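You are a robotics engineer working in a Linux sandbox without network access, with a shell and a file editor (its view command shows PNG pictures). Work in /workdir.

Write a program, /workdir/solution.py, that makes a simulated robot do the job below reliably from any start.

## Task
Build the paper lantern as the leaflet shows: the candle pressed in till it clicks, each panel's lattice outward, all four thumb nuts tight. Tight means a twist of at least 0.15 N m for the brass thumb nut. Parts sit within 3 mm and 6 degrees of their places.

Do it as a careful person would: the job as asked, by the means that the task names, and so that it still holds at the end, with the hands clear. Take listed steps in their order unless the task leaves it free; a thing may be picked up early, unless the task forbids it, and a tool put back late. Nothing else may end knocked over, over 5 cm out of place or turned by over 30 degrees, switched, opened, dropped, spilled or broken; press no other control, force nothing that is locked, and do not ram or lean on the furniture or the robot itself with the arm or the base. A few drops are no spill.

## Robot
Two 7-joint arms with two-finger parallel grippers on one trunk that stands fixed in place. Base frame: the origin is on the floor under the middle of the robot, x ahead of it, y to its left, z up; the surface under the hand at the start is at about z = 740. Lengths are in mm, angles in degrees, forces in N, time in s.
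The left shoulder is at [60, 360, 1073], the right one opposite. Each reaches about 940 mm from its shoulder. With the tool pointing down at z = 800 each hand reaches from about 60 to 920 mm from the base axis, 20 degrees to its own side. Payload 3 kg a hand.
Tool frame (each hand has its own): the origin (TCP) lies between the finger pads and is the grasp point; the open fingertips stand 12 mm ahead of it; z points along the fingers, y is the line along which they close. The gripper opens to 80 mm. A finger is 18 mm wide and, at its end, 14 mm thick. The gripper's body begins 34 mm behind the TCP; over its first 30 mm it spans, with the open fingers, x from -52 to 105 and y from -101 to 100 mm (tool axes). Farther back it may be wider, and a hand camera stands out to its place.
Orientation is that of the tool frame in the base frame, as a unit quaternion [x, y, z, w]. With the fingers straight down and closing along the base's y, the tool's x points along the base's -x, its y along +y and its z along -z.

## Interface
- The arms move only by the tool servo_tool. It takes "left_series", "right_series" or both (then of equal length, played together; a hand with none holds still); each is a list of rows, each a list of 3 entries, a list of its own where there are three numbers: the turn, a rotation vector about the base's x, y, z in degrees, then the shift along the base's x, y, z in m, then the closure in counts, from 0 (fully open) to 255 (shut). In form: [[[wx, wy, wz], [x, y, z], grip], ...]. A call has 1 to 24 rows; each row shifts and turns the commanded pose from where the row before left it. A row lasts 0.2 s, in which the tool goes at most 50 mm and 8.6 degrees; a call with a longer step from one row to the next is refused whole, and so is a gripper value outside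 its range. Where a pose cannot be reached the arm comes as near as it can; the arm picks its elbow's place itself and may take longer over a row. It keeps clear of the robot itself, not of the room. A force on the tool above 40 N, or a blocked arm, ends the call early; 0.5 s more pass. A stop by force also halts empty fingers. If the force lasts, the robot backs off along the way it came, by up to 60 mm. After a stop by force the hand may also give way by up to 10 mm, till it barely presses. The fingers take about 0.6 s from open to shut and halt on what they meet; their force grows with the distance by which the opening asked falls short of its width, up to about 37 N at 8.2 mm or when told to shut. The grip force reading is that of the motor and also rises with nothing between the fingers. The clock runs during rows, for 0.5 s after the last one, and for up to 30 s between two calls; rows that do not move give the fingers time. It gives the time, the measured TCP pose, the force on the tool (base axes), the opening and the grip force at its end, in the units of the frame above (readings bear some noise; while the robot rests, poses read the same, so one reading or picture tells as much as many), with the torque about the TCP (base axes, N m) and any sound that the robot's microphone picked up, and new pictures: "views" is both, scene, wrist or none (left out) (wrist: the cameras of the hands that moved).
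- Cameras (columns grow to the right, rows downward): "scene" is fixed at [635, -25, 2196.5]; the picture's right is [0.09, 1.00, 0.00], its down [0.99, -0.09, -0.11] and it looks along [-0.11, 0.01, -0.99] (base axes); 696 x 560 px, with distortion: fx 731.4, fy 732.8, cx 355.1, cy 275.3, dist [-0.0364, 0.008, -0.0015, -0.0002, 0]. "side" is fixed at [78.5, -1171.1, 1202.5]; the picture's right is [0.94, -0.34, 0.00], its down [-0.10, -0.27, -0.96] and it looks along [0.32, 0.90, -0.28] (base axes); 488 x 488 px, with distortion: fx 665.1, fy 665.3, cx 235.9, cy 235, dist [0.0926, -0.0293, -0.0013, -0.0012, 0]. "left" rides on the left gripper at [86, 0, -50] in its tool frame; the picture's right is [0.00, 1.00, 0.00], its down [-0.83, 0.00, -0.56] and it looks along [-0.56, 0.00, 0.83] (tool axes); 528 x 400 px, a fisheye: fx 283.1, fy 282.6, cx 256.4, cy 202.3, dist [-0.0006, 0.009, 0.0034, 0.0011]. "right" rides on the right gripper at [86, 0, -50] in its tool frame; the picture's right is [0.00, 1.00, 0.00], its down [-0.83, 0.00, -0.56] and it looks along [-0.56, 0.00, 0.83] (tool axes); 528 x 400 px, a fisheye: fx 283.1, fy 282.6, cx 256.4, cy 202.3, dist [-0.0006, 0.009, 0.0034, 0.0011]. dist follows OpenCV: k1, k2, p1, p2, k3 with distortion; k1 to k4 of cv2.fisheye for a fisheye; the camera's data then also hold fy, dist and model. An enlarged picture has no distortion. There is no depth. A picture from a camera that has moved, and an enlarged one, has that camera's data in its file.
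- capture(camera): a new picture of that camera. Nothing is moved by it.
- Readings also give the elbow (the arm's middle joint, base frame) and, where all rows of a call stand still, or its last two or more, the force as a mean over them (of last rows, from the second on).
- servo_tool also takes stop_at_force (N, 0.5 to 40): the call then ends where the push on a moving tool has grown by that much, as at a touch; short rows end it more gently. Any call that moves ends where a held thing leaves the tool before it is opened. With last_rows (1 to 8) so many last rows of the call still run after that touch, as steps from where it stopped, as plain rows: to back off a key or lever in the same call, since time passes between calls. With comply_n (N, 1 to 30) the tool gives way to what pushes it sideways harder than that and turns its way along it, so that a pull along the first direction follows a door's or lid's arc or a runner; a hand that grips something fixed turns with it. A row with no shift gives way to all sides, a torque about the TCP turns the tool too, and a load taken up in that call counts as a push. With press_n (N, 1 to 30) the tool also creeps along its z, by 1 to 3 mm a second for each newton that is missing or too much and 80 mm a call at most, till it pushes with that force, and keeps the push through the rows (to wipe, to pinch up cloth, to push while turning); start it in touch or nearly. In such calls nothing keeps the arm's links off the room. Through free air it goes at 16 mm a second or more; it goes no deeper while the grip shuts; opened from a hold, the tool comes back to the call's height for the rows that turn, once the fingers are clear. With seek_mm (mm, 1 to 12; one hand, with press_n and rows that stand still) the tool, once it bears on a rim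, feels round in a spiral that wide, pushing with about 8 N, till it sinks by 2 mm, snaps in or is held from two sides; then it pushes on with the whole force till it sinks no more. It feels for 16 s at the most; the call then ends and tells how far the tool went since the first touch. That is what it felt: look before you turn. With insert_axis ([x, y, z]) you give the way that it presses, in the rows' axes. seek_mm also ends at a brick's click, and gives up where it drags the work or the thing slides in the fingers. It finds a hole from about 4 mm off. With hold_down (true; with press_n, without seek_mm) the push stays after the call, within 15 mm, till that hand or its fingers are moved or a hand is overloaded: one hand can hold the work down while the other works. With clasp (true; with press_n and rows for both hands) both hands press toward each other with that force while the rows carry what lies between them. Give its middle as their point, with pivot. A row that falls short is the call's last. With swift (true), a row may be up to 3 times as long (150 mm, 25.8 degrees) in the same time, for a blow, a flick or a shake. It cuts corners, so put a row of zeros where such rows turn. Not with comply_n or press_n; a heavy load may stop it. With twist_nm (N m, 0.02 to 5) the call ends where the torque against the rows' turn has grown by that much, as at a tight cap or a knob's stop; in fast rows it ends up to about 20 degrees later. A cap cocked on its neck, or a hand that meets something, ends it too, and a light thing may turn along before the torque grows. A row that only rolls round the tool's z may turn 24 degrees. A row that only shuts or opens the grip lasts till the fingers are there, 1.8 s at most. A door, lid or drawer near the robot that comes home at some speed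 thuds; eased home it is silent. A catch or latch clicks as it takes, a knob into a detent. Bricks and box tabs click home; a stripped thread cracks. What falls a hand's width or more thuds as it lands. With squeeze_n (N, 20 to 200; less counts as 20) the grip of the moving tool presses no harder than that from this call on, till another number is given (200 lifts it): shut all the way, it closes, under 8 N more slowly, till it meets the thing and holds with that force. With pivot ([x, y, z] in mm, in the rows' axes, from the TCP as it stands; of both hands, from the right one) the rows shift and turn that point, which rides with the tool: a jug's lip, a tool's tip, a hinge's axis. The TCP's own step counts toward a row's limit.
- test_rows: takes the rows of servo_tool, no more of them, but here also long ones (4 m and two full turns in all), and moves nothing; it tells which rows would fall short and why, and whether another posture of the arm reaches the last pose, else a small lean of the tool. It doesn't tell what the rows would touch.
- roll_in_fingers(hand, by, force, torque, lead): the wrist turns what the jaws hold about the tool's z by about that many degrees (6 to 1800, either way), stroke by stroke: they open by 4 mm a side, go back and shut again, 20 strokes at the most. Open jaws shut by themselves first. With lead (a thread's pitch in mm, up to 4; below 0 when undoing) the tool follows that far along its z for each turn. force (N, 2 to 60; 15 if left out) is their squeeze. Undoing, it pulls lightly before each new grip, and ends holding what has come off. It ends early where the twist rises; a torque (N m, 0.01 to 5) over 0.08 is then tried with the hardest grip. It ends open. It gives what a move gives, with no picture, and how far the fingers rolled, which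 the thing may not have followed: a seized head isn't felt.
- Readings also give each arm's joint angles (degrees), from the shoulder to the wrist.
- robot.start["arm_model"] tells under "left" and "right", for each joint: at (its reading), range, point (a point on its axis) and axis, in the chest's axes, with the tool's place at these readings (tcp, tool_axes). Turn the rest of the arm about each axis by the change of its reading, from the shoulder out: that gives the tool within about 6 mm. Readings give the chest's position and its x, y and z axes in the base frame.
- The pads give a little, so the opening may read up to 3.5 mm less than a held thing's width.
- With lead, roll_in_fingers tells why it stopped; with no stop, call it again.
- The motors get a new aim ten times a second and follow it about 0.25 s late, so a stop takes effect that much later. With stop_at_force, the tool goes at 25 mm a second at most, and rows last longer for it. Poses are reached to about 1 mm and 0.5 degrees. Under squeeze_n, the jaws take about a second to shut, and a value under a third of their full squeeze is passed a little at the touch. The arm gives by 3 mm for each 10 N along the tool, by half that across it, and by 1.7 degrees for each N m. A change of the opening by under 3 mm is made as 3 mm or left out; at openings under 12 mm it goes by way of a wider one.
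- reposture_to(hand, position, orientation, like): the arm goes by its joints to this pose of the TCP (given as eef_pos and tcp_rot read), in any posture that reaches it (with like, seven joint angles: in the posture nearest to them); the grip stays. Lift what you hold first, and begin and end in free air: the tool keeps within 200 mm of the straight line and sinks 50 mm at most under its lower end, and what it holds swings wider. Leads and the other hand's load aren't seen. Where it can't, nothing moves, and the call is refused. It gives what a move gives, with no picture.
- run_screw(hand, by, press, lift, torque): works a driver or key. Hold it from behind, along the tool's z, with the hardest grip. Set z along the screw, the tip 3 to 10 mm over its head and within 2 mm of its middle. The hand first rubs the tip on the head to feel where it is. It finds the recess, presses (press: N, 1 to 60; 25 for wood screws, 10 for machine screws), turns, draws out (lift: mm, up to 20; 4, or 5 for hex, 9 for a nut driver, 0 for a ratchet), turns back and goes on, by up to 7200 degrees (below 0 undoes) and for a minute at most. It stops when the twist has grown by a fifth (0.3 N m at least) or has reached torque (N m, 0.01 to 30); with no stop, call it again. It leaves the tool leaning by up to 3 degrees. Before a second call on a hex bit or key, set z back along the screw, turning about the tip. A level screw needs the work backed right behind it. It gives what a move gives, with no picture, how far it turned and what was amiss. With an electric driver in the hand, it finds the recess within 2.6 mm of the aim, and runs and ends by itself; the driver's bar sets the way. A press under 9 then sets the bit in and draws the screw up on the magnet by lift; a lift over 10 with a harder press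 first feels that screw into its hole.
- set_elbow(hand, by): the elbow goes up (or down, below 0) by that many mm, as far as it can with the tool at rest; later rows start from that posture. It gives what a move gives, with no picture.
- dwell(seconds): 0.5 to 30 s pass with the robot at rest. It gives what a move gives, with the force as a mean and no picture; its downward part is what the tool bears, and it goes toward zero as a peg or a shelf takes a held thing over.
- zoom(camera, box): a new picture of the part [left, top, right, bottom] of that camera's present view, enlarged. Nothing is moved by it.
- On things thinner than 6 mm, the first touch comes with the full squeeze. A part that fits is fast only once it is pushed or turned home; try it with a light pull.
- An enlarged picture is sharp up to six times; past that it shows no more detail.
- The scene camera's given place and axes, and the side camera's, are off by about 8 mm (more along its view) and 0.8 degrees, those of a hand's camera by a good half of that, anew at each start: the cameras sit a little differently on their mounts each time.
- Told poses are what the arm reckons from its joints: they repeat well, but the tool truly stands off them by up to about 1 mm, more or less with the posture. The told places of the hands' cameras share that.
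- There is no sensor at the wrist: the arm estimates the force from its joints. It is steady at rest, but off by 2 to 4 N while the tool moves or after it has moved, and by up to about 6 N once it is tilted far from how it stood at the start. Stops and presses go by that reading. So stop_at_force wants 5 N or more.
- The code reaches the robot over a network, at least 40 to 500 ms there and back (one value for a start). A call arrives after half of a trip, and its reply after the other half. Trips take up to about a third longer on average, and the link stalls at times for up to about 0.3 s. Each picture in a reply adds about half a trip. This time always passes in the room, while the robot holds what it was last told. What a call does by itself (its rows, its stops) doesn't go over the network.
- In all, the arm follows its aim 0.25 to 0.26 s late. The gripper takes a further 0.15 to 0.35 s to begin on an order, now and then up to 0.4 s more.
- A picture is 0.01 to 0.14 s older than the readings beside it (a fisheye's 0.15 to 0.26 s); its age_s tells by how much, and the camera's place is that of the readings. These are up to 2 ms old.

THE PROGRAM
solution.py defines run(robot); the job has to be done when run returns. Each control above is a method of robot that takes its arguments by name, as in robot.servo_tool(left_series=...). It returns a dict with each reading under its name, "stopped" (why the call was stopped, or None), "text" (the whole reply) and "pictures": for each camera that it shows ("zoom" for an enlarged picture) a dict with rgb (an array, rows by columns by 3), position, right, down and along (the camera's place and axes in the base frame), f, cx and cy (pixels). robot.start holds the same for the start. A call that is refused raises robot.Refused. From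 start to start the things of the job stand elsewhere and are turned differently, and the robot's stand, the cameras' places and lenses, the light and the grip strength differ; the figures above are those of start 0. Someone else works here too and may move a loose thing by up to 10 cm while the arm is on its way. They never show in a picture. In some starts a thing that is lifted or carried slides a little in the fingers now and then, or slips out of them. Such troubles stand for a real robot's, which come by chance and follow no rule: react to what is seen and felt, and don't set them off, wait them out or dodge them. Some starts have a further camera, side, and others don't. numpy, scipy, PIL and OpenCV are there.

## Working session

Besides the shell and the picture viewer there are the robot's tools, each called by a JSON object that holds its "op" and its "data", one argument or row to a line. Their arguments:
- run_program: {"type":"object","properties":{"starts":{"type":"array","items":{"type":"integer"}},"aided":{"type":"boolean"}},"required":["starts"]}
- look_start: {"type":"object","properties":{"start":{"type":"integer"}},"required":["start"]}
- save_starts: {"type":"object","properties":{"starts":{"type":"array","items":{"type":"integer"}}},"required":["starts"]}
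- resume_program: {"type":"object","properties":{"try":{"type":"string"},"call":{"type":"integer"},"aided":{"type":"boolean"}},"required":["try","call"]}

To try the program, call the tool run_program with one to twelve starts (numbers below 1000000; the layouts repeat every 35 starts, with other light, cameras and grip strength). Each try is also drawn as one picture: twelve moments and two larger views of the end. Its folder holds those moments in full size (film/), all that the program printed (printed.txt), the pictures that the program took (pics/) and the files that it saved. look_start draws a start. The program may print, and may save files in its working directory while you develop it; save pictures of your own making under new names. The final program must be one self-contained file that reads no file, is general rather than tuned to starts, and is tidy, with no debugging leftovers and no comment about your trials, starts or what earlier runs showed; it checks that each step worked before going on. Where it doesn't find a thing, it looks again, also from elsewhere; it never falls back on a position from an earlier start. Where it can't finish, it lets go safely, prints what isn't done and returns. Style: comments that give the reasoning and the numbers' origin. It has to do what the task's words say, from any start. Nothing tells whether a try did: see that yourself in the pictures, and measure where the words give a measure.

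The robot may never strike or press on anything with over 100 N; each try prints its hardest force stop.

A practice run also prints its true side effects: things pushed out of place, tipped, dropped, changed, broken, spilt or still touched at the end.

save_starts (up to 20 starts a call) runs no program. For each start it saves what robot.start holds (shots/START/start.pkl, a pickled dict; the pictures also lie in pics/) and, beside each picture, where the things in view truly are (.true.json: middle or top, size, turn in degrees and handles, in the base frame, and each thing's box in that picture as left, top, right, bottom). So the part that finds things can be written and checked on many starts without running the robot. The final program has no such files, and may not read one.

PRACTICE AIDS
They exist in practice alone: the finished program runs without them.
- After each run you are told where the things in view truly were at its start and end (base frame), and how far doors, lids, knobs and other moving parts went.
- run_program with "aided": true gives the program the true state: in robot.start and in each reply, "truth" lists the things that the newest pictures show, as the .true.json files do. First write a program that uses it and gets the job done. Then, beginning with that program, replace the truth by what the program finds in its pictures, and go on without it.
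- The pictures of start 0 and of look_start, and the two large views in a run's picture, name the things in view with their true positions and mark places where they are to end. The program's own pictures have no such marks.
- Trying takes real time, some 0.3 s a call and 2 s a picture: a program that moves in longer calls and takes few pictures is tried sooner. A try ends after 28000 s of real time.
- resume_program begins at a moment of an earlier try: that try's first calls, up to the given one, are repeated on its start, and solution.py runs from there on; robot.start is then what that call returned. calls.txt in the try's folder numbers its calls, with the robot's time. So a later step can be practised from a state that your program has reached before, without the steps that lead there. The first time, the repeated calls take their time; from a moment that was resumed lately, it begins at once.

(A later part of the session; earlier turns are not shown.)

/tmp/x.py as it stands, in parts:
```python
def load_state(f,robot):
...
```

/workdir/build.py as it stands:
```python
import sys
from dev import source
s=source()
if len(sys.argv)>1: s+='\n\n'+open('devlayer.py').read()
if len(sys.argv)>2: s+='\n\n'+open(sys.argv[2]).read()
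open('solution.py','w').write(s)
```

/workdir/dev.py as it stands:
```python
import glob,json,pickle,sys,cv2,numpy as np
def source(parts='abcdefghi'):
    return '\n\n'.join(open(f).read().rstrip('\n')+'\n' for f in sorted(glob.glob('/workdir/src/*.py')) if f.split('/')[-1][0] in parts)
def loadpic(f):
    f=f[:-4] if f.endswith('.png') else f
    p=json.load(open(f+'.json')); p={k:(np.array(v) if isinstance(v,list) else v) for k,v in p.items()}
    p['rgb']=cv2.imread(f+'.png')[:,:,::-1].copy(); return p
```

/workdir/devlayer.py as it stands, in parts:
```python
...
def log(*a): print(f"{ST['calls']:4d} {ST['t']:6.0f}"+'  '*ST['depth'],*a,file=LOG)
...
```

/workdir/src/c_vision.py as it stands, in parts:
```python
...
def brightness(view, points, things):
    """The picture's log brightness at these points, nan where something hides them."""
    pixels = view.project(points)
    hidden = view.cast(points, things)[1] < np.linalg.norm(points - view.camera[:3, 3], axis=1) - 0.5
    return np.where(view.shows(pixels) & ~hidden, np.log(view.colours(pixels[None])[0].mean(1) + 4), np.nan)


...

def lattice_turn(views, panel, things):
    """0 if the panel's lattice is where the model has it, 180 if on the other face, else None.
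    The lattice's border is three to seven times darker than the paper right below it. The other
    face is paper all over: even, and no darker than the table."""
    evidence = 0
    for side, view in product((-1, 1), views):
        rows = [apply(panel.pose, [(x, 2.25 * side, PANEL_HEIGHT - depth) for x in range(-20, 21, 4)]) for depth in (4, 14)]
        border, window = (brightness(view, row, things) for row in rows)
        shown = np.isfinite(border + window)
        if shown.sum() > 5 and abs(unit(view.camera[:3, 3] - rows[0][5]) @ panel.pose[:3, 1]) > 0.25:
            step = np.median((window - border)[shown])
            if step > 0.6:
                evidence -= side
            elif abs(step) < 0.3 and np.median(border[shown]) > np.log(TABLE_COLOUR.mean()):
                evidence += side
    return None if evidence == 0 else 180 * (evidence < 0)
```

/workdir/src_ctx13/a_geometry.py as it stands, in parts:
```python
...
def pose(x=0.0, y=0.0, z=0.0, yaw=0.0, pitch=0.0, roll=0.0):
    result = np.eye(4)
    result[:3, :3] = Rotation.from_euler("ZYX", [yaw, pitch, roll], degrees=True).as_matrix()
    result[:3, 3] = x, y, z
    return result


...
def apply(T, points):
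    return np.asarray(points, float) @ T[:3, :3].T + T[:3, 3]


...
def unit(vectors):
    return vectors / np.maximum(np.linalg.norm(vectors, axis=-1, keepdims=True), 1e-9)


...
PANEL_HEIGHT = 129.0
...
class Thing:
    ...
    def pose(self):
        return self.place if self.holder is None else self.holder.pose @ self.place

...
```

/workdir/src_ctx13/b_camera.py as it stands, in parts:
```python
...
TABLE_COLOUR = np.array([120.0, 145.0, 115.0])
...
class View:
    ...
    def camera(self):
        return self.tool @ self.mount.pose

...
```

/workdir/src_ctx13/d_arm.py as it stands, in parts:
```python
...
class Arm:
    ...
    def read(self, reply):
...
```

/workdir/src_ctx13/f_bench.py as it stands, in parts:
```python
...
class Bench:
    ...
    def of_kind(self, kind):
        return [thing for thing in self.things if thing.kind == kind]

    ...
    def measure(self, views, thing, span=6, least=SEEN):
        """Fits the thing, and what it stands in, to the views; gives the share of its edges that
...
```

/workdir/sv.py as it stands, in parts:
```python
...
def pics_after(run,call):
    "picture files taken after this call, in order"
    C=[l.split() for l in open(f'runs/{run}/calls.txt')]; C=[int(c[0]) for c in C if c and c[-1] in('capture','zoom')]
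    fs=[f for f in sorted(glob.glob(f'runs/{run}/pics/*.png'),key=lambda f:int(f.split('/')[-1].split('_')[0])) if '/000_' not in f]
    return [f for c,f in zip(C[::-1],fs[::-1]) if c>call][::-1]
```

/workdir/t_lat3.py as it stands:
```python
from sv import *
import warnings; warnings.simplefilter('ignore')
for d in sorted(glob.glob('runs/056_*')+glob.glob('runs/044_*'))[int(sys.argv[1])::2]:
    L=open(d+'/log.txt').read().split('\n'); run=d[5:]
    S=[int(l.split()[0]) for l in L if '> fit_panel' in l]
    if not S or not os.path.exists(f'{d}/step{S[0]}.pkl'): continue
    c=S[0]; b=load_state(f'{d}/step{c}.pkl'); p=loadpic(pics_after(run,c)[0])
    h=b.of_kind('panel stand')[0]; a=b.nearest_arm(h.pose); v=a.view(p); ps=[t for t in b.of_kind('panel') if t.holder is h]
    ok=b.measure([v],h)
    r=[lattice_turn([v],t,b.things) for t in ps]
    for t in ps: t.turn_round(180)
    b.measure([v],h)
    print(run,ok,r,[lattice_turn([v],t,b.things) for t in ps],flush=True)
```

```bash
cd /workdir && for d in runs/0*_start*; do if [ -f $d/log.txt ]; then r=$(grep lattice_turn $d/log.txt | sed 's/.*=> //' | tr '\n' ' '); [ -n "$r" ] && echo "$(( ${d##*start} % 35 )) $r"; fi; done | sort -n | uniq -c | awk '{$1="";print}' | tr '\n' '|'; grep -n "PANEL_SLOTS" src/*.py
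```

```text
 0 0 0 0 0| 1 0 0 0 0| 2 0 0 0 0| 3 0 0 0 0| 4 0 0 0 0| 5 0 0 0 0| 6 0 0 0 0| 7 None 0 0 None None None None None 0 0 None None None None None 0 0 None 0 0| 8 None 0 0 0 0| 9 0 0 0 0| 10 0 0 0 0| 10 0 0 0 0 0 0 0 0 0 0| 11 0 0 0 0| 12 0 0 0 0| 13 0 0 0 0| 14 0 0 0 0| 15 0 0 0| 15 0 0 0 0| 16 0 0 0 0| 17 0 0 0 0| 18 0 0 0 0| 18 0 0 0 None 0| 19 0 0 0 0| 20 0 0 0 0| 21 0 0 0 None 0| 22 0 0 0 0| 23 0 0 0 0| 23 0 0 0 None None 0| 24 0 0 0 0| 24 0 0 0 None None 0| 26 0 0 0 0| 26 None 0 0 0 None 0| 27 0 0 0 None 0| 28 None 0 0 0 0| 28 None 0 0 0 180| 31 0 0 0 None 0| 31 None 0 0 None None 0 0| 34 0 0 0 None 0| 34 None None 0 0 0 None 0|src/a_geometry.py:141:PANEL_SLOTS = [pose(0, y, 8) for y in (-60, -20, 20, 60)]
src/f_bench.py:173:        self.add(panel_stand, *[Thing("panel", place, panel_stand) for place in PANEL_SLOTS])
src/h_flat.py:156:        slots = self.vacant("panel", [place @ pose(yaw=yaw) for place in PANEL_SLOTS for yaw in (0, 180)], stand)
```

```bash
cd /workdir && grep -l "lattice_turn.*=> 180" runs/*/log.txt; grep -B6 -A3 "lattice_turn.*=> 180" $(grep -l "lattice_turn.*=> 180" runs/*/log.txt) | cut -c1-170; sed -n 160,200p src/f_bench.py
```

```text
runs/034_start28/log.txt
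 229    376   > look_over  left panel(668.1 128.6 748.0|-51.6 0.0 1.9)  
 231    379     fit 1 panel:0.97 panel stand:0.95 panel:0.98 panel:0.96 | panel stand(0.5 -0.5 -0.3|0.2 0.0 0.0) panel(0.7 -0.6 -0.3|0.2 0.0 2.0) panel(0.9 -0.6 -0.3|0.2 
 231    379     lattice_turn  panel(668.1 127.6 748.0|-51.5 0.0 2.0)  => 0
 231    379   look_over => 0
 231    379   lattice_turn  panel(699.6 152.3 748.0|-51.5 0.0 -1.9)  => 0
 231    379   lattice_turn  panel(730.2 178.2 748.0|-51.4 0.0 1.8)  => 0
 231    379   lattice_turn  panel(762.0 202.5 748.0|-51.4 0.0 0.0)  => 180
 232    379   plan     => left panel(668.1 127.6 748.0|-51.5 0.0 2.0) grip(0.0 0.0 122.0|180.0 0.0 180.0)c0.0 seat(459.5 -27.7 770.0|-37.5 0.0 0.0)
 235    384   fit 1 panel:0.88 panel stand:1.00 panel:1.00 panel:0.88 | panel stand(-0.5 -0.7 -0.3|-0.3 0.0 0.0) panel(-0.7 -0.7 -0.3|-0.3 0.0 1.9) panel(-0.6 -0.6 -0.3|-
 235    384   > grasp  left panel(667.2 127.7 748.0|-51.7 0.0 1.9) grip(0.0 0.0 122.0|180.0 0.0 180.0)c0.0

    def survey(self):
        """Finds the base, learns from it how the cameras sit, then finds the rest from large to small."""
        self.things, self.calibrated = [], False
        self.overview = self.look_around()
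        self.chart(200)
        self.base = self.add(Thing("base", pose(z=TABLE)))
        for arm in self.arms[::-1]:
            self.view_fingertips(self.use(arm))
            self.calibrate(arm)
        self.calibrated = True
        post_stand, panel_stand = Thing("post stand", pose(z=TABLE)), Thing("panel stand", pose(z=TABLE, yaw=-90))
        self.add(post_stand, *[Thing("post", place, post_stand) for place in POST_HOLES])
        self.add(panel_stand, *[Thing("panel", place, panel_stand) for place in PANEL_SLOTS])
        self.add(Thing("frame", pose(z=TABLE)))
        self.chart(75)
        self.add(Thing("candle", pose(z=TABLE) @ LYING))
        for _ in range(4):   # a nut that the posts hide is looked for again when its turn comes
            nut = Thing("nut", pose(z=TABLE))
            if self.spot(self.overview, nut, self.field):
                self.things.append(nut)
        self.chart(20)
        self.surveyed = True

    def backdrop(self, T, points, cells, things):
        """The share of these points (tool frame) that a hand's camera sees against these cells."""
        origin = (T @ MOUNT)[:3, 3]
        rays = unit(apply(T, points) - origin)
        spots = origin + rays * ((TABLE - origin[2]) / rays[:, 2:])
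        return (cells[cell_at(spots)] & (cast(origin, rays, things)[0] == GREEN)).mean()

    def view_fingertips(self, arm):
        """A camera sits on its mount some 5 mm and half a degree off what is told. Its own
        fingertips show it where it is. The tool leans back to have the bare table behind them."""
        arm.open_to(70)
        around = [(9, side * y, z) for side in (-1, 1) for y in range(28, 58, 4) for z in range(-10, 22, 4)]
        places = [tool(x, y * arm.side, 1030, lean=-40) for x in range(350, 650, 40) for y in range(0, 500, 40)]
        places = [T for T in places if arm.reaches(T) and room(arm, T, 70, self.obstacles()) > 30]
        for _ in range(3):
            best = max(places, key=lambda T: self.backdrop(T, around, self.bare, self.things))
            places = [T for T in places if distance(T, best) > 70]
```

```bash
cd /workdir && python3 - <<'E'
s=open('src/c_vision.py').read()
i=s.index('def lattice_turn')
s=s[:i]+'''def lattice_turn(views, panel, things):
    """0 if the panel's lattice is where the model has it, 180 if on the other face, else None.
    The lattice is three to seven times darker than the paper between its bars. The other face
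    is paper all over: even, and no darker than the table."""
    evidence = 0
    for side, view in product((-1, 1), views):
        strip = apply(panel.pose, [(x, 2.25 * side, PANEL_HEIGHT - depth) for x in range(-50, 51, 2) for depth in (4, 14)])
        shades = brightness(view, strip, things)
        if np.isfinite(shades).mean() > 0.7 and abs(unit(view.camera[:3, 3] - strip.mean(0)) @ panel.pose[:3, 1]) > 0.25:
            dark, bright = np.nanpercentile(shades, (15, 85))
            if bright - dark > 0.8:
                evidence -= side
            elif bright - dark < 0.35 and dark > np.log(TABLE_COLOUR.mean()):
                evidence += side
    return None if evidence == 0 else 180 * (evidence < 0)
'''
open('src/c_vision.py','w').write(s)
s=open('t_lat3.py').read()
s=s.replace("    print(run,ok,","""    R=[]
    c=S[-1]
    if os.path.exists(f'{d}/step{c}.pkl'):
        b2=load_state(f'{d}/step{c}.pkl'); side=[l for l in L if '> lower' in l and int(l.split()[0])>=c][0].split()[4]
        a2=[a for a in b2.arms if a.name==side][0]
        for f in pics_after(run,c)[:9]:
            v2=a2.view(loadpic(f))
            if b2.measure([v2],b2.base,6,.7): R+=[lattice_turn([v2],t,b2.things) for t in b2.of_kind('panel') if t.holder is b2.base]
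    print([x for x in R if x is not None],end=' ')
    print(run,""")
open('t_lat3.py','w').write(s)
E
python3 build.py dev >/dev/null
(timeout 560 python3 t_lat3.py 0 >/tmp/a & timeout 560 python3 t_lat3.py 1 > /tmp/b; wait) 2>&1 | tail -30; cat /tmp/a /tmp/b
```

```text
Traceback (most recent call last):
  File "/workdir/t_lat3.py", line 16, in <module>
    b2=load_state(f'{d}/step{c}.pkl'); side=[l for l in L if '> lower' in l and int(l.split()[0])>=c][0].split()[4]
                                            ~~~~~~~~~~~~~~~~~~~~~~~~~~~~~~~~~~~~~~~~~~~~~~~~~~~~~~~~~^^^
IndexError: list index out of range
[0, 0] 044_start74 [0, 0, 0, 0] [180, 180, 180, 180]
[] 044_start76 [0, 0, 0, 0] [180, 180, 180, 180]
[0, 0, 0] 044_start78 [0, 0, 0, 0] [180, 180, 180, 180]
[0, 0, 0] 044_start80 [0, 0, 0, 0] [180, 180, 180, 180]
[0, 0] 044_start84 [0, 0, 0, 0] [180, 180, 180, 180]
[0, 0, 0] 056_start86 [0, 0, 0, 0] [180, 180, 180, 180]
[0, 0, 0, 0] 056_start88 [0, 0, 0, 0] [180, 180, 180, 180]
[] 056_start90 [0, 0, 0, 0] [None, 180, 180, 180]
[] 056_start92 [0, 0, 0, 0] [180, 180, 180, 180]
[] 056_start94 [0, 0, 0, 0] [180, 180, None, 180]
[] 056_start96 [0, 0, 0, 0] [180, 180, 180, 180]
[0, 0, 0] 044_start75 [0, 0, 0, 0] [180, 180, 180, 180]
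[] 044_start77 [0, 0, 0, None] [180, 180, None, None]
[0, 0, 0] 044_start79 [0, 0, 0, 0] [180, 180, 180, 180]
[0, 0] 044_start81 [0, 0, 0, 0] [180, 180, None, 180]
[0, 0] 044_start83 [0, 0, 0, 0] [None, 180, 180, 180]
```

```bash
cd /workdir && python3 build.py dev
```

```text
(no output)
```

{"op": "run_program", "data": {
  "starts": [98,99,100,101,102,103,104,105,106,107,108,109]
}}

```text
start 98: the program ran to its end; ended at 1951 s after 1393 calls; force stops 0; side effects: none; picture: runs/058_start98/film.png
truly, at the start (base frame, mm): lantern base middle [617.0, -43.0, 760.0], turned -14.0 degrees; lantern post middle [757.0, -161.0, 835.0], turned 6.0 degrees; paper panel middle [665.0, 127.0, 812.0], turned -52.0 degrees; lantern post middle [764.0, -220.0, 835.0], turned -84.0 degrees; paper panel middle [700.0, 155.0, 812.0], turned -52.0 degrees; lantern post middle [823.0, -214.0, 835.0], turned 96.0 degrees; paper panel middle [728.0, 177.0, 812.0], turned -52.0 degrees; lantern post middle [817.0, -155.0, 835.0], turned -174.0 degrees; paper panel middle [763.0, 204.0, 812.0], turned -52.0 degrees; lantern top frame middle [751.0, 424.0, 747.0], turned -174.0 degrees; candle middle [659.0, -254.0, 758.0], turned 143.0 degrees; brass thumb nut middle [885.0, -249.0, 748.0], turned -13.0 degrees; brass thumb nut middle [888.0, -67.0, 748.0], turned -129.0 degrees; brass thumb nut middle [523.0, -444.0, 748.0], turned -159.0 degrees; brass thumb nut middle [701.0, -332.0, 748.0], turned -165.0 degrees
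truly, at the end (base frame, mm): lantern base middle [489.0, 18.0, 760.0], turned -39.0 degrees; lantern post middle [498.0, -67.0, 837.0], turned 51.0 degrees; paper panel middle [452.0, -30.0, 834.0], turned -39.0 degrees; lantern post middle [405.0, 9.0, 837.0], turned -43.0 degrees; paper panel middle [536.0, -21.0, 834.0], turned 51.0 degrees; lantern post middle [574.0, 26.0, 837.0], turned 136.0 degrees; paper panel middle [527.0, 64.0, 834.0], turned 141.0 degrees; lantern post middle [481.0, 102.0, 837.0], turned -133.0 degrees; paper panel middle [443.0, 56.0, 834.0], turned -129.0 degrees; lantern top frame middle [489.0, 18.0, 907.0], turned 141.0 degrees; candle middle [489.0, 18.0, 800.0], turned -124.0 degrees; brass thumb nut middle [574.0, 26.0, 922.0], turned 16.0 degrees; brass thumb nut middle [693.0, -419.0, 748.0], turned -153.0 degrees; brass thumb nut middle [481.0, 102.0, 922.0], turned -97.0 degrees; brass thumb nut middle [405.0, 9.0, 922.0], turned 73.0 degrees; post stand middle [790.0, -188.0, 754.0], turned -84.0 degrees
Setback: the right arm fell short of its goal
Setback: the right arm fell short of its goal
Setback: the candle doesn't go into its place
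Setback: the frame has slipped from the fingers
Setback: the fingers closed to 37.1 mm, not on the nut
Setback: the nut lies where no hand gets at it
Setback: the nut lies where no hand gets at it
Setback: the nut lies where no hand gets at it
Setback: the nut lies where no hand gets at it
Setback: the nut lies where no hand gets at it
Setback: the nut lies where no hand gets at it
Setback: the nut lies where no hand gets at it
Setback: the nut lies where no hand gets at it
Setback: the nut lies where no hand gets at it
Setback: the nut lies where no hand gets at it
Setback: the nut lies where no hand gets at it
Setback: the nut lies where no hand gets at it
Setback: the nut lies where no hand gets at it
Setback: the nut lies where no hand gets at it
Setback: the nut lies where no hand gets at it
Setback: the nut lies where no hand gets at it
Setback: the nut lies where no hand gets at it
Giving up: a step failed again and again
Setback: the right arm can't rise
Not done, left to fit: 1 of 4 thumb nuts
real 2339s cpu 321s sim 1951s calls 1393

start 99: the program ran to its end; ended at 1864 s after 742 calls; force stops 0; side effects: none; picture: runs/058_start99/film.png
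truly, at the start (base frame, mm): lantern base middle [660.0, 140.0, 760.0], turned -90.0 degrees; lantern post middle [686.0, -38.0, 835.0], turned -35.0 degrees; paper panel middle [540.0, 342.0, 812.0], turned -88.0 degrees; lantern post middle [652.0, -87.0, 835.0], turned -125.0 degrees; paper panel middle [585.0, 344.0, 812.0], turned -88.0 degrees; lantern post middle [701.0, -121.0, 835.0], turned 55.0 degrees; paper panel middle [620.0, 345.0, 812.0], turned -88.0 degrees; lantern post middle [735.0, -72.0, 835.0], turned 145.0 degrees; paper panel middle [665.0, 347.0, 812.0], turned -88.0 degrees; lantern top frame middle [627.0, 581.0, 747.0], turned -161.0 degrees; candle middle [504.0, 207.0, 758.0], turned -158.0 degrees; brass thumb nut middle [571.0, -299.0, 748.0], turned -165.0 degrees; brass thumb nut middle [728.0, -251.0, 748.0], turned -145.0 degrees; brass thumb nut middle [774.0, 87.0, 748.0], turned 132.0 degrees; brass thumb nut middle [534.0, 73.0, 748.0], turned 147.0 degrees; panel stand middle [603.0, 345.0, 753.0], turned -88.0 degrees
truly, at the end (base frame, mm): lantern base middle [435.0, -83.0, 760.0], turned -50.0 degrees; lantern post middle [351.0, -76.0, 838.0], turned -53.0 degrees; paper panel middle [389.0, -122.0, 835.0], turned -49.0 degrees; lantern post middle [442.0, 2.0, 837.0], turned -144.0 degrees; paper panel middle [474.0, -128.0, 834.0], turned 41.0 degrees; lantern post middle [428.0, -167.0, 837.0], turned 37.0 degrees; paper panel middle [481.0, -44.0, 835.0], turned 131.0 degrees; lantern post middle [519.0, -89.0, 837.0], turned 126.0 degrees; paper panel middle [396.0, -37.0, 835.0], turned -139.0 degrees; lantern top frame middle [436.0, -82.0, 907.0], turned 131.0 degrees; candle middle [435.0, -83.0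, 800.0], turned -118.0 degrees; brass thumb nut middle [442.0, 2.0, 923.0], turned -149.0 degrees; brass thumb nut middle [351.0, -76.0, 923.0], turned -127.0 degrees; brass thumb nut middle [519.0, -89.0, 922.0], turned 48.0 degrees; brass thumb nut middle [428.0, -167.0, 923.0], turned 61.0 degrees
Setback: the fingers closed to 37.1 mm, not on the nut
Setback: the nut has slipped from the fingers
The lantern is built.
real 2392s cpu 229s sim 1864s calls 742

start 100: the program ran to its end; ended at 1734 s after 763 calls; force stops 0; side effects: none; picture: runs/058_start100/film.png
truly, at the start (base frame, mm): lantern base middle [556.0, 15.0, 760.0], turned -92.0 degrees; lantern post middle [711.0, -138.0, 835.0], turned 6.0 degrees; paper panel middle [574.0, 203.0, 812.0], turned -81.0 degrees; lantern post middle [717.0, -198.0, 835.0], turned -84.0 degrees; paper panel middle [618.0, 210.0, 812.0], turned -81.0 degrees; lantern post middle [777.0, -192.0, 835.0], turned 96.0 degrees; paper panel middle [653.0, 215.0, 812.0], turned -81.0 degrees; lantern post middle [771.0, -132.0, 835.0], turned -174.0 degrees; paper panel middle [697.0, 222.0, 812.0], turned -81.0 degrees; lantern top frame middle [408.0, 315.0, 747.0], turned -118.0 degrees; candle middle [635.0, -373.0, 758.0], turned 155.0 degrees; brass thumb nut middle [531.0, -107.0, 748.0], turned 123.0 degrees; brass thumb nut middle [638.0, -188.0, 748.0], turned -37.0 degrees; brass thumb nut middle [708.0, 51.0, 748.0], turned -130.0 degrees; brass thumb nut middle [673.0, -66.0, 748.0], turned 39.0 degrees; panel stand middle [635.0, 212.0, 753.0], turned -81.0 degrees
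truly, at the end (base frame, mm): lantern base middle [444.0, 1.0, 760.0], turned -133.0 degrees; lantern post middle [359.0, -2.0, 837.0], turned -47.0 degrees; paper panel middle [404.0, -43.0, 835.0], turned -42.0 degrees; lantern post middle [447.0, -83.0, 837.0], turned 44.0 degrees; paper panel middle [488.0, -39.0, 835.0], turned 48.0 degrees; lantern post middle [528.0, 5.0, 837.0], turned 133.0 degrees; paper panel middle [484.0, 46.0, 835.0], turned 138.0 degrees; lantern post middle [440.0, 86.0, 837.0], turned -137.0 degrees; paper panel middle [400.0, 42.0, 834.0], turned -132.0 degrees; lantern top frame middle [443.0, 2.0, 907.0], turned -132.0 degrees; candle middle [444.0, 1.0, 800.0], turned -117.0 degrees; brass thumb nut middle [447.0, -83.0, 923.0], turned 56.0 degrees; brass thumb nut middle [440.0, 86.0, 922.0], turned 10.0 degrees; brass thumb nut middle [359.0, -2.0, 922.0], turned 177.0 degrees; brass thumb nut middle [528.0, 5.0, 923.0], turned 48.0 degrees
Setback: the right arm was stopped on its way: stopped in row 5 (right hand): the held thing left the tool; the commanded pose is now the measured one
The lantern is built.
real 2282s cpu 170s sim 1734s calls 763

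start 101: the program ran to its end; ended at 1676 s after 703 calls; force stops 0; side effects: none; picture: runs/058_start101/film.png
truly, at the start (base frame, mm): lantern base middle [791.0, 99.0, 760.0], turned 12.0 degrees; lantern post middle [792.0, -45.0, 835.0], turned -2.0 degrees; paper panel middle [638.0, 295.0, 812.0], turned -86.0 degrees; lantern post middle [790.0, -105.0, 835.0], turned -92.0 degrees; paper panel middle [683.0, 298.0, 812.0], turned -86.0 degrees; lantern post middle [850.0, -108.0, 835.0], turned 88.0 degrees; paper panel middle [718.0, 301.0, 812.0], turned -86.0 degrees; lantern post middle [852.0, -48.0, 835.0], turned 178.0 degrees; paper panel middle [762.0, 304.0, 812.0], turned -86.0 degrees; lantern top frame middle [837.0, 529.0, 747.0], turned -77.0 degrees; candle middle [832.0, -196.0, 758.0], turned -2.0 degrees; brass thumb nut middle [522.0, 20.0, 748.0], turned -142.0 degrees; brass thumb nut middle [640.0, 124.0, 748.0], turned 143.0 degrees; brass thumb nut middle [743.0, -180.0, 748.0], turned -109.0 degrees; brass thumb nut middle [923.0, -251.0, 748.0], turned 98.0 degrees; post stand middle [821.0, -77.0, 754.0], turned -92.0 degrees
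truly, at the end (base frame, mm): lantern base middle [455.0, 134.0, 760.0], turned -30.0 degrees; lantern post middle [478.0, 53.0, 837.0], turned 57.0 degrees; paper panel middle [426.0, 82.0, 834.0], turned -29.0 degrees; lantern post middle [374.0, 112.0, 837.0], turned -33.0 degrees; paper panel middle [507.0, 105.0, 834.0], turned 61.0 degrees; lantern post middle [432.0, 216.0, 837.0], turned -123.0 degrees; paper panel middle [485.0, 186.0, 834.0], turned 152.0 degrees; lantern post middle [537.0, 157.0, 837.0], turned 146.0 degrees; paper panel middle [403.0, 164.0, 834.0], turned -119.0 degrees; lantern top frame middle [455.0, 134.0, 907.0], turned -119.0 degrees; candle middle [455.0, 134.0, 800.0], turned -41.0 degrees; brass thumb nut middle [478.0, 53.0, 922.0], turned 168.0 degrees; brass thumb nut middle [374.0, 112.0, 922.0], turned 96.0 degrees; brass thumb nut middle [432.0, 216.0, 922.0], turned -38.0 degrees; brass thumb nut middle [537.0, 157.0, 922.0], turned 168.0 degrees
The lantern is built.
real 2037s cpu 142s sim 1676s calls 703

start 102: the program ran to its end; ended at 1798 s after 652 calls; force stops 0; side effects: none; picture: runs/058_start102/film.png
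truly, at the start (base frame, mm): lantern base middle [790.0, -55.0, 760.0], turned 5.0 degrees; lantern post middle [679.0, -201.0, 835.0], turned 6.0 degrees; paper panel middle [717.0, 120.0, 812.0], turned -86.0 degrees; lantern post middle [685.0, -260.0, 835.0], turned -84.0 degrees; paper panel middle [761.0, 123.0, 812.0], turned -86.0 degrees; lantern post middle [745.0, -254.0, 835.0], turned 96.0 degrees; paper panel middle [797.0, 125.0, 812.0], turned -86.0 degrees; lantern post middle [739.0, -194.0, 835.0], turned -174.0 degrees; paper panel middle [841.0, 128.0, 812.0], turned -86.0 degrees; lantern top frame middle [576.0, 286.0, 747.0], turned -94.0 degrees; candle middle [488.0, -101.0, 758.0], turned -104.0 degrees; brass thumb nut middle [863.0, -339.0, 748.0], turned -9.0 degrees; brass thumb nut middle [810.0, -330.0, 748.0], turned -57.0 degrees; brass thumb nut middle [789.0, -465.0, 748.0], turned -126.0 degrees; brass thumb nut middle [674.0, -389.0, 748.0], turned -96.0 degrees; panel stand middle [779.0, 124.0, 753.0], turned -86.0 degrees
truly, at the end (base frame, mm): lantern base middle [437.0, 44.0, 760.0], turned -40.0 degrees; lantern post middle [444.0, -41.0, 837.0], turned 46.0 degrees; paper panel middle [391.0, 82.0, 834.0], turned -129.0 degrees; lantern post middle [352.0, 37.0, 837.0], turned -43.0 degrees; paper panel middle [483.0, 5.0, 834.0], turned 51.0 degrees; lantern post middle [521.0, 51.0, 837.0], turned 136.0 degrees; paper panel middle [475.0, 89.0, 834.0], turned 141.0 degrees; lantern post middle [429.0, 128.0, 837.0], turned -134.0 degrees; paper panel middle [398.0, -2.0, 834.0], turned -40.0 degrees; lantern top frame middle [437.0, 44.0, 907.0], turned -130.0 degrees; candle middle [437.0, 44.0, 800.0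], turned -121.0 degrees; brass thumb nut middle [444.0, -41.0, 922.0], turned 20.0 degrees; brass thumb nut middle [521.0, 51.0, 922.0], turned -5.0 degrees; brass thumb nut middle [352.0, 37.0, 922.0], turned -65.0 degrees; brass thumb nut middle [429.0, 128.0, 922.0], turned -34.0 degrees
Setback: the right arm fell short of its goal
The lantern is built.
real 2148s cpu 114s sim 1798s calls 652

start 103: the program ran to its end; ended at 1554 s after 671 calls; force stops 0; side effects: none; picture: runs/058_start103/film.png
truly, at the start (base frame, mm): lantern base middle [575.0, -106.0, 760.0], turned -86.0 degrees; lantern post middle [710.0, -229.0, 835.0], turned 12.0 degrees; paper panel middle [587.0, 71.0, 812.0], turned -66.0 degrees; lantern post middle [723.0, -288.0, 835.0], turned -78.0 degrees; paper panel middle [627.0, 89.0, 812.0], turned -66.0 degrees; lantern post middle [782.0, -275.0, 835.0], turned 102.0 degrees; paper panel middle [659.0, 104.0, 812.0], turned -66.0 degrees; lantern post middle [769.0, -216.0, 835.0], turned -168.0 degrees; paper panel middle [700.0, 123.0, 812.0], turned -66.0 degrees; lantern top frame middle [741.0, 329.0, 747.0], turned 15.0 degrees; candle middle [754.0, -109.0, 758.0], turned -68.0 degrees; brass thumb nut middle [605.0, -250.0, 748.0], turned 13.0 degrees; brass thumb nut middle [860.0, -310.0, 748.0], turned -148.0 degrees; brass thumb nut middle [584.0, -313.0, 748.0], turned -44.0 degrees; brass thumb nut middle [816.0, -373.0, 748.0], turned 18.0 degrees; panel stand middle [643.0, 97.0, 753.0], turned -66.0 degrees
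truly, at the end (base frame, mm): lantern base middle [465.0, -126.0, 760.0], turned -51.0 degrees; lantern post middle [456.0, -210.0, 837.0], turned 35.0 degrees; paper panel middle [418.0, -164.0, 834.0], turned -50.0 degrees; lantern post middle [380.0, -117.0, 837.0], turned -56.0 degrees; paper panel middle [503.0, -172.0, 834.0], turned 40.0 degrees; lantern post middle [549.0, -135.0, 837.0], turned 125.0 degrees; paper panel middle [511.0, -88.0, 834.0], turned 130.0 degrees; lantern post middle [474.0, -42.0, 837.0], turned -145.0 degrees; paper panel middle [427.0, -80.0, 834.0], turned -140.0 degrees; lantern top frame middle [466.0, -126.0, 907.0], turned -51.0 degrees; candle middle [465.0, -126.0, 800.0], turned -46.0 degrees; brass thumb nut middle [549.0, -135.0, 922.0], turned 32.0 degrees; brass thumb nut middle [456.0, -210.0, 922.0], turned -136.0 degrees; brass thumb nut middle [380.0, -117.0, 922.0], turned -36.0 degrees; brass thumb nut middle [474.0, -42.0, 922.0], turned 43.0 degrees
The lantern is built.
real 2019s cpu 116s sim 1554s calls 671

start 104: the program ran to its end; ended at 2177 s after 942 calls; force stops 1, the hardest at 40 N; side effects: none; picture: runs/058_start104/film.png
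truly, at the start (base frame, mm): lantern base middle [538.0, 82.0, 760.0], turned 167.0 degrees; lantern post middle [825.0, -36.0, 835.0], turned -12.0 degrees; paper panel middle [591.0, 347.0, 812.0], turned -95.0 degrees; lantern post middle [813.0, -95.0, 835.0], turned -102.0 degrees; paper panel middle [635.0, 343.0, 812.0], turned -95.0 degrees; lantern post middle [871.0, -107.0, 835.0], turned 78.0 degrees; paper panel middle [671.0, 340.0, 812.0], turned -95.0 degrees; lantern post middle [884.0, -49.0, 835.0], turned 168.0 degrees; paper panel middle [715.0, 336.0, 812.0], turned -95.0 degrees; lantern top frame middle [695.0, 571.0, 747.0], turned -109.0 degrees; candle middle [854.0, 303.0, 758.0], turned -127.0 degrees; brass thumb nut middle [655.0, -149.0, 748.0], turned -70.0 degrees; brass thumb nut middle [706.0, -134.0, 748.0], turned 178.0 degrees; brass thumb nut middle [843.0, 125.0, 748.0], turned 46.0 degrees; brass thumb nut middle [675.0, 46.0, 748.0], turned -147.0 degrees; panel stand middle [653.0, 341.0, 753.0], turned -95.0 degrees
truly, at the end (base frame, mm): lantern base middle [491.0, 82.0, 760.0], turned 144.0 degrees; lantern post middle [505.0, -1.0, 837.0], turned 50.0 degrees; paper panel middle [457.0, 34.0, 835.0], turned -35.0 degrees; lantern post middle [478.0, 166.0, 837.0], turned -129.0 degrees; paper panel middle [540.0, 47.0, 834.0], turned 54.0 degrees; lantern post middle [408.0, 69.0, 838.0], turned -40.0 degrees; paper panel middle [527.0, 131.0, 834.0], turned 145.0 degrees; lantern post middle [575.0, 96.0, 837.0], turned 140.0 degrees; paper panel middle [443.0, 117.0, 835.0], turned -125.0 degrees; lantern top frame middle [492.0, 82.0, 907.0], turned 145.0 degrees; candle middle [491.0, 82.0, 800.0],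 turned 49.0 degrees; brass thumb nut middle [409.0, 69.0, 923.0], turned -40.0 degrees; brass thumb nut middle [478.0, 166.0, 923.0], turned -137.0 degrees; brass thumb nut middle [575.0, 96.0, 922.0], turned 74.0 degrees; brass thumb nut middle [505.0, -1.0, 923.0], turned 120.0 degrees
Setback: the left arm was stopped on its way: stopped in row 5 (left hand): the held thing left the tool; the commanded pose is now the measured one
Setback: the candle has been moved
Setback: no grip takes the post to its place
Setback: the panel has slipped from the fingers
Setback: the fallen panel did not come up
Setback: the nut has slipped from the fingers
The lantern is built.
real 2606s cpu 222s sim 2177s calls 942

start 105: the program ran to its end; ended at 1764 s after 614 calls; force stops 0; side effects: none; picture: runs/058_start105/film.png
truly, at the start (base frame, mm): lantern base middle [503.0, -68.0, 760.0], turned 88.0 degrees; lantern post middle [644.0, -164.0, 835.0], turned 16.0 degrees; paper panel middle [642.0, 225.0, 812.0], turned -100.0 degrees; lantern post middle [660.0, -221.0, 835.0], turned -74.0 degrees; paper panel middle [686.0, 217.0, 812.0], turned -100.0 degrees; lantern post middle [718.0, -205.0, 835.0], turned 106.0 degrees; paper panel middle [721.0, 211.0, 812.0], turned -100.0 degrees; lantern post middle [701.0, -147.0, 835.0], turned -164.0 degrees; paper panel middle [764.0, 204.0, 812.0], turned -100.0 degrees; lantern top frame middle [440.0, 354.0, 747.0], turned -92.0 degrees; candle middle [461.0, -413.0, 758.0], turned -143.0 degrees; brass thumb nut middle [752.0, 6.0, 748.0], turned -92.0 degrees; brass thumb nut middle [545.0, -182.0, 748.0], turned -176.0 degrees; brass thumb nut middle [671.0, -336.0, 748.0],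 turned -168.0 degrees; brass thumb nut middle [697.0, -45.0, 748.0], turned 90.0 degrees; post stand middle [681.0, -184.0, 754.0], turned -74.0 degrees
truly, at the end (base frame, mm): lantern base middle [490.0, -7.0, 760.0], turned 49.0 degrees; lantern post middle [496.0, -91.0, 837.0], turned 46.0 degrees; paper panel middle [451.0, -53.0, 834.0], turned -40.0 degrees; lantern post middle [406.0, -14.0, 837.0], turned -45.0 degrees; paper panel middle [535.0, -46.0, 835.0], turned 50.0 degrees; lantern post middle [574.0, -1.0, 837.0], turned 135.0 degrees; paper panel middle [529.0, 39.0, 835.0], turned 140.0 degrees; lantern post middle [483.0, 78.0, 837.0], turned -134.0 degrees; paper panel middle [445.0, 32.0, 834.0], turned -130.0 degrees; lantern top frame middle [491.0, -6.0, 907.0], turned -131.0 degrees; candle middle [490.0, -7.0, 800.0], turned -116.0 degrees; brass thumb nut middle [406.0, -13.0, 922.0], turned -162.0 degrees; brass thumb nut middle [496.0, -91.0, 923.0], turned 136.0 degrees; brass thumb nut middle [483.0, 78.0, 922.0], turned -100.0 degrees; brass thumb nut middle [574.0, 0.0, 923.0], turned 31.0 degrees
The lantern is built.
real 2131s cpu 139s sim 1764s calls 614

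start 106: the program ran to its end; ended at 1682 s after 720 calls; force stops 0; side effects: none; picture: runs/058_start106/film.png
truly, at the start (base frame, mm): lantern base middle [646.0, 28.0, 760.0], turned 161.0 degrees; lantern post middle [670.0, -110.0, 835.0], turned 0.0 degrees; paper panel middle [631.0, 230.0, 812.0], turned -96.0 degrees; lantern post middle [670.0, -170.0, 835.0], turned -90.0 degrees; paper panel middle [675.0, 225.0, 812.0], turned -96.0 degrees; lantern post middle [730.0, -170.0, 835.0], turned 90.0 degrees; paper panel middle [711.0, 221.0, 812.0], turned -96.0 degrees; lantern post middle [730.0, -110.0, 835.0], turned 180.0 degrees; paper panel middle [755.0, 216.0, 812.0], turned -96.0 degrees; lantern top frame middle [470.0, 338.0, 747.0], turned 127.0 degrees; candle middle [667.0, -292.0, 758.0], turned 145.0 degrees; brass thumb nut middle [741.0, -234.0, 748.0], turned -89.0 degrees; brass thumb nut middle [526.0, -115.0, 748.0], turned -71.0 degrees; brass thumb nut middle [863.0, -302.0, 748.0], turned 87.0 degrees; brass thumb nut middle [393.0, -197.0, 748.0], turned 97.0 degrees; post stand middle [700.0, -140.0, 754.0], turned -90.0 degrees
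truly, at the end (base frame, mm): lantern base middle [445.0, 49.0, 760.0], turned 141.0 degrees; lantern post middle [361.0, 40.0, 837.0], turned -43.0 degrees; paper panel middle [408.0, 2.0, 834.0], turned -38.0 degrees; lantern post middle [454.0, -35.0, 837.0], turned 48.0 degrees; paper panel middle [492.0, 11.0, 834.0], turned 51.0 degrees; lantern post middle [437.0, 133.0, 837.0], turned -133.0 degrees; paper panel middle [483.0, 96.0, 834.0], turned 142.0 degrees; lantern post middle [530.0, 58.0, 837.0], turned 137.0 degrees; paper panel middle [399.0, 87.0, 834.0], turned -128.0 degrees; lantern top frame middle [446.0, 49.0, 907.0], turned 141.0 degrees; candle middle [445.0, 49.0, 800.0], turned -119.0 degrees; brass thumb nut middle [530.0, 58.0, 922.0], turned -159.0 degrees; brass thumb nut middle [437.0, 133.0, 922.0], turned -129.0 degrees; brass thumb nut middle [361.0, 40.0, 922.0], turned 156.0 degrees; brass thumb nut middle [454.0, -35.0, 922.0], turned 44.0 degrees
Setback: the right arm fell short of its goal
Setback: it found no way there; nothing moved
Setback: it found no way there; nothing moved
Setback: the nut has slipped from the fingers
The lantern is built.
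real 2113s cpu 161s sim 1682s calls 718

start 107: the program ran to its end; ended at 1606 s after 640 calls; force stops 0; side effects: none; picture: runs/058_start107/film.png
truly, at the start (base frame, mm): lantern base middle [575.0, 37.0, 760.0], turned 66.0 degrees; lantern post middle [670.0, -110.0, 835.0], turned 0.0 degrees; paper panel middle [505.0, 226.0, 812.0], turned -66.0 degrees; lantern post middle [670.0, -170.0, 835.0], turned -90.0 degrees; paper panel middle [546.0, 244.0, 812.0], turned -66.0 degrees; lantern post middle [730.0, -170.0, 835.0], turned 90.0 degrees; paper panel middle [578.0, 258.0, 812.0], turned -66.0 degrees; lantern post middle [730.0, -110.0, 835.0], turned 180.0 degrees; paper panel middle [619.0, 276.0, 812.0], turned -66.0 degrees; lantern top frame middle [613.0, 446.0, 747.0], turned -176.0 degrees; candle middle [588.0, -229.0, 758.0], turned 86.0 degrees; brass thumb nut middle [808.0, -286.0, 748.0], turned 84.0 degrees; brass thumb nut middle [763.0, -242.0, 748.0], turned -60.0 degrees; brass thumb nut middle [616.0, -100.0, 748.0], turned -91.0 degrees; brass thumb nut middle [515.0, -181.0, 748.0], turned 70.0 degrees; panel stand middle [562.0, 251.0, 753.0], turned -66.0 degrees
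truly, at the end (base frame, mm): lantern base middle [440.0, -10.0, 760.0], turned 45.0 degrees; lantern post middle [355.0, -10.0, 837.0], turned -48.0 degrees; paper panel middle [397.0, -52.0, 834.0], turned -44.0 degrees; lantern post middle [440.0, -94.0, 837.0], turned 41.0 degrees; paper panel middle [482.0, -52.0, 835.0], turned 46.0 degrees; lantern post middle [439.0, 75.0, 837.0], turned -139.0 degrees; paper panel middle [482.0, 33.0, 834.0], turned 136.0 degrees; lantern post middle [524.0, -9.0, 837.0], turned 131.0 degrees; paper panel middle [397.0, 32.0, 834.0], turned -134.0 degrees; lantern top frame middle [440.0, -9.0, 907.0], turned 136.0 degrees; candle middle [440.0, -10.0, 800.0], turned 31.0 degrees; brass thumb nut middle [355.0, -10.0, 922.0], turned 142.0 degrees; brass thumb nut middle [439.0, 75.0, 922.0], turned -10.0 degrees; brass thumb nut middle [524.0, -9.0, 923.0], turned -43.0 degrees; brass thumb nut middle [440.0, -94.0, 923.0], turned -11.0 degrees
Setback: the candle has been moved
The lantern is built.
real 2009s cpu 130s sim 1606s calls 640

start 108: the program ran to its end; ended at 1452 s after 603 calls; force stops 0; side effects: none; picture: runs/058_start108/film.png
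truly, at the start (base frame, mm): lantern base middle [717.0, -70.0, 760.0], turned -6.0 degrees; lantern post middle [677.0, -214.0, 835.0], turned -19.0 degrees; paper panel middle [643.0, 137.0, 812.0], turned -90.0 degrees; lantern post middle [657.0, -271.0, 835.0], turned -109.0 degrees; paper panel middle [687.0, 137.0, 812.0], turned -90.0 degrees; lantern post middle [714.0, -290.0, 835.0], turned 71.0 degrees; paper panel middle [723.0, 137.0, 812.0], turned -90.0 degrees; lantern post middle [734.0, -234.0, 835.0], turned 161.0 degrees; paper panel middle [767.0, 138.0, 812.0], turned -90.0 degrees; lantern top frame middle [567.0, 322.0, 747.0], turned 172.0 degrees; candle middle [738.0, -418.0, 758.0], turned 5.0 degrees; brass thumb nut middle [921.0, -242.0, 748.0], turned 136.0 degrees; brass thumb nut middle [462.0, -82.0, 748.0], turned -16.0 degrees; brass thumb nut middle [804.0, -245.0, 748.0], turned -56.0 degrees; brass thumb nut middle [581.0, -190.0, 748.0], turned 74.0 degrees; post stand middle [696.0, -252.0, 754.0], turned -109.0 degrees
truly, at the end (base frame, mm): lantern base middle [444.0, 49.0, 760.0], turned -40.0 degrees; lantern post middle [360.0, 41.0, 837.0], turned -44.0 degrees; paper panel middle [406.0, 3.0, 834.0], turned -39.0 degrees; lantern post middle [452.0, -35.0, 837.0], turned 48.0 degrees; paper panel middle [491.0, 11.0, 834.0], turned 50.0 degrees; lantern post middle [437.0, 134.0, 837.0], turned -134.0 degrees; paper panel middle [483.0, 95.0, 834.0], turned 141.0 degrees; lantern post middle [529.0, 57.0, 837.0], turned 141.0 degrees; paper panel middle [398.0, 87.0, 834.0], turned -129.0 degrees; lantern top frame middle [444.0, 49.0, 907.0], turned 141.0 degrees; candle middle [444.0, 49.0, 800.0],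 turned -25.0 degrees; brass thumb nut middle [921.0, -242.0, 748.0], turned 136.0 degrees; brass thumb nut middle [452.0, -35.0, 922.0], turned -78.0 degrees; brass thumb nut middle [436.0, 134.0, 922.0], turned 23.0 degrees; brass thumb nut middle [360.0, 41.0, 922.0], turned 144.0 degrees
Setback: the nut lies where no hand gets at it
Setback: the nut lies where no hand gets at it
Setback: the nut lies where no hand gets at it
Setback: the nut lies where no hand gets at it
Setback: the nut lies where no hand gets at it
Setback: the nut lies where no hand gets at it
Setback: the nut lies where no hand gets at it
Setback: the nut lies where no hand gets at it
Setback: the nut lies where no hand gets at it
Setback: the nut lies where no hand gets at it
Setback: the nut lies where no hand gets at it
Setback: the nut lies where no hand gets at it
Setback: the nut lies where no hand gets at it
Setback: the nut lies where no hand gets at it
Setback: the nut lies where no hand gets at it
Setback: the nut lies where no hand gets at it
Setback: the nut lies where no hand gets at it
Setback: the nut lies where no hand gets at it
Giving up: a step failed again and again
Not done, left to fit: 1 of 4 thumb nuts
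real 1660s cpu 134s sim 1452s calls 603

start 109: the program ran to its end; ended at 1613 s after 658 calls; force stops 0; side effects: none; picture: runs/058_start109/film.png
truly, at the start (base frame, mm): lantern base middle [557.0, -55.0, 760.0], turned -169.0 degrees; lantern post middle [727.0, -161.0, 835.0], turned -13.0 degrees; paper panel middle [694.0, 126.0, 812.0], turned -83.0 degrees; lantern post middle [713.0, -219.0, 835.0], turned -103.0 degrees; paper panel middle [737.0, 131.0, 812.0], turned -83.0 degrees; lantern post middle [771.0, -233.0, 835.0], turned 77.0 degrees; paper panel middle [773.0, 136.0, 812.0], turned -83.0 degrees; lantern post middle [785.0, -175.0, 835.0], turned 167.0 degrees; paper panel middle [817.0, 142.0, 812.0], turned -83.0 degrees; lantern top frame middle [661.0, 407.0, 747.0], turned 66.0 degrees; candle middle [569.0, -352.0, 758.0], turned 116.0 degrees; brass thumb nut middle [634.0, -365.0, 748.0], turned -44.0 degrees; brass thumb nut middle [613.0, -255.0, 748.0], turned 126.0 degrees; brass thumb nut middle [436.0, -101.0, 748.0], turned -139.0 degrees; brass thumb nut middle [691.0, -368.0, 748.0], turned -20.0 degrees; post stand middle [749.0, -197.0, 754.0], turned -103.0 degrees
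truly, at the end (base frame, mm): lantern base middle [495.0, 73.0, 760.0], turned 146.0 degrees; lantern post middle [412.0, 56.0, 837.0], turned -38.0 degrees; paper panel middle [461.0, 23.0, 835.0], turned -33.0 degrees; lantern post middle [511.0, -10.0, 838.0], turned 52.0 degrees; paper panel middle [545.0, 40.0, 835.0], turned 57.0 degrees; lantern post middle [478.0, 156.0, 837.0], turned -127.0 degrees; paper panel middle [528.0, 122.0, 834.0], turned 147.0 degrees; lantern post middle [578.0, 89.0, 838.0], turned 142.0 degrees; paper panel middle [445.0, 106.0, 835.0], turned -123.0 degrees; lantern top frame middle [495.0, 73.0, 907.0], turned 57.0 degrees; candle middle [495.0, 73.0, 800.0], turned 162.0 degrees; brass thumb nut middle [411.0, 56.0, 922.0], turned 24.0 degrees; brass thumb nut middle [578.0, 90.0, 923.0], turned 169.0 degrees; brass thumb nut middle [511.0, -10.0, 923.0], turned 159.0 degrees; brass thumb nut middle [477.0, 156.0, 922.0], turned 29.0 degrees
Setback: the fingers closed to 36.9 mm, not on the nut
Setback: the nut has slipped from the fingers
The lantern is built.
real 2017s cpu 142s sim 1613s calls 658
```

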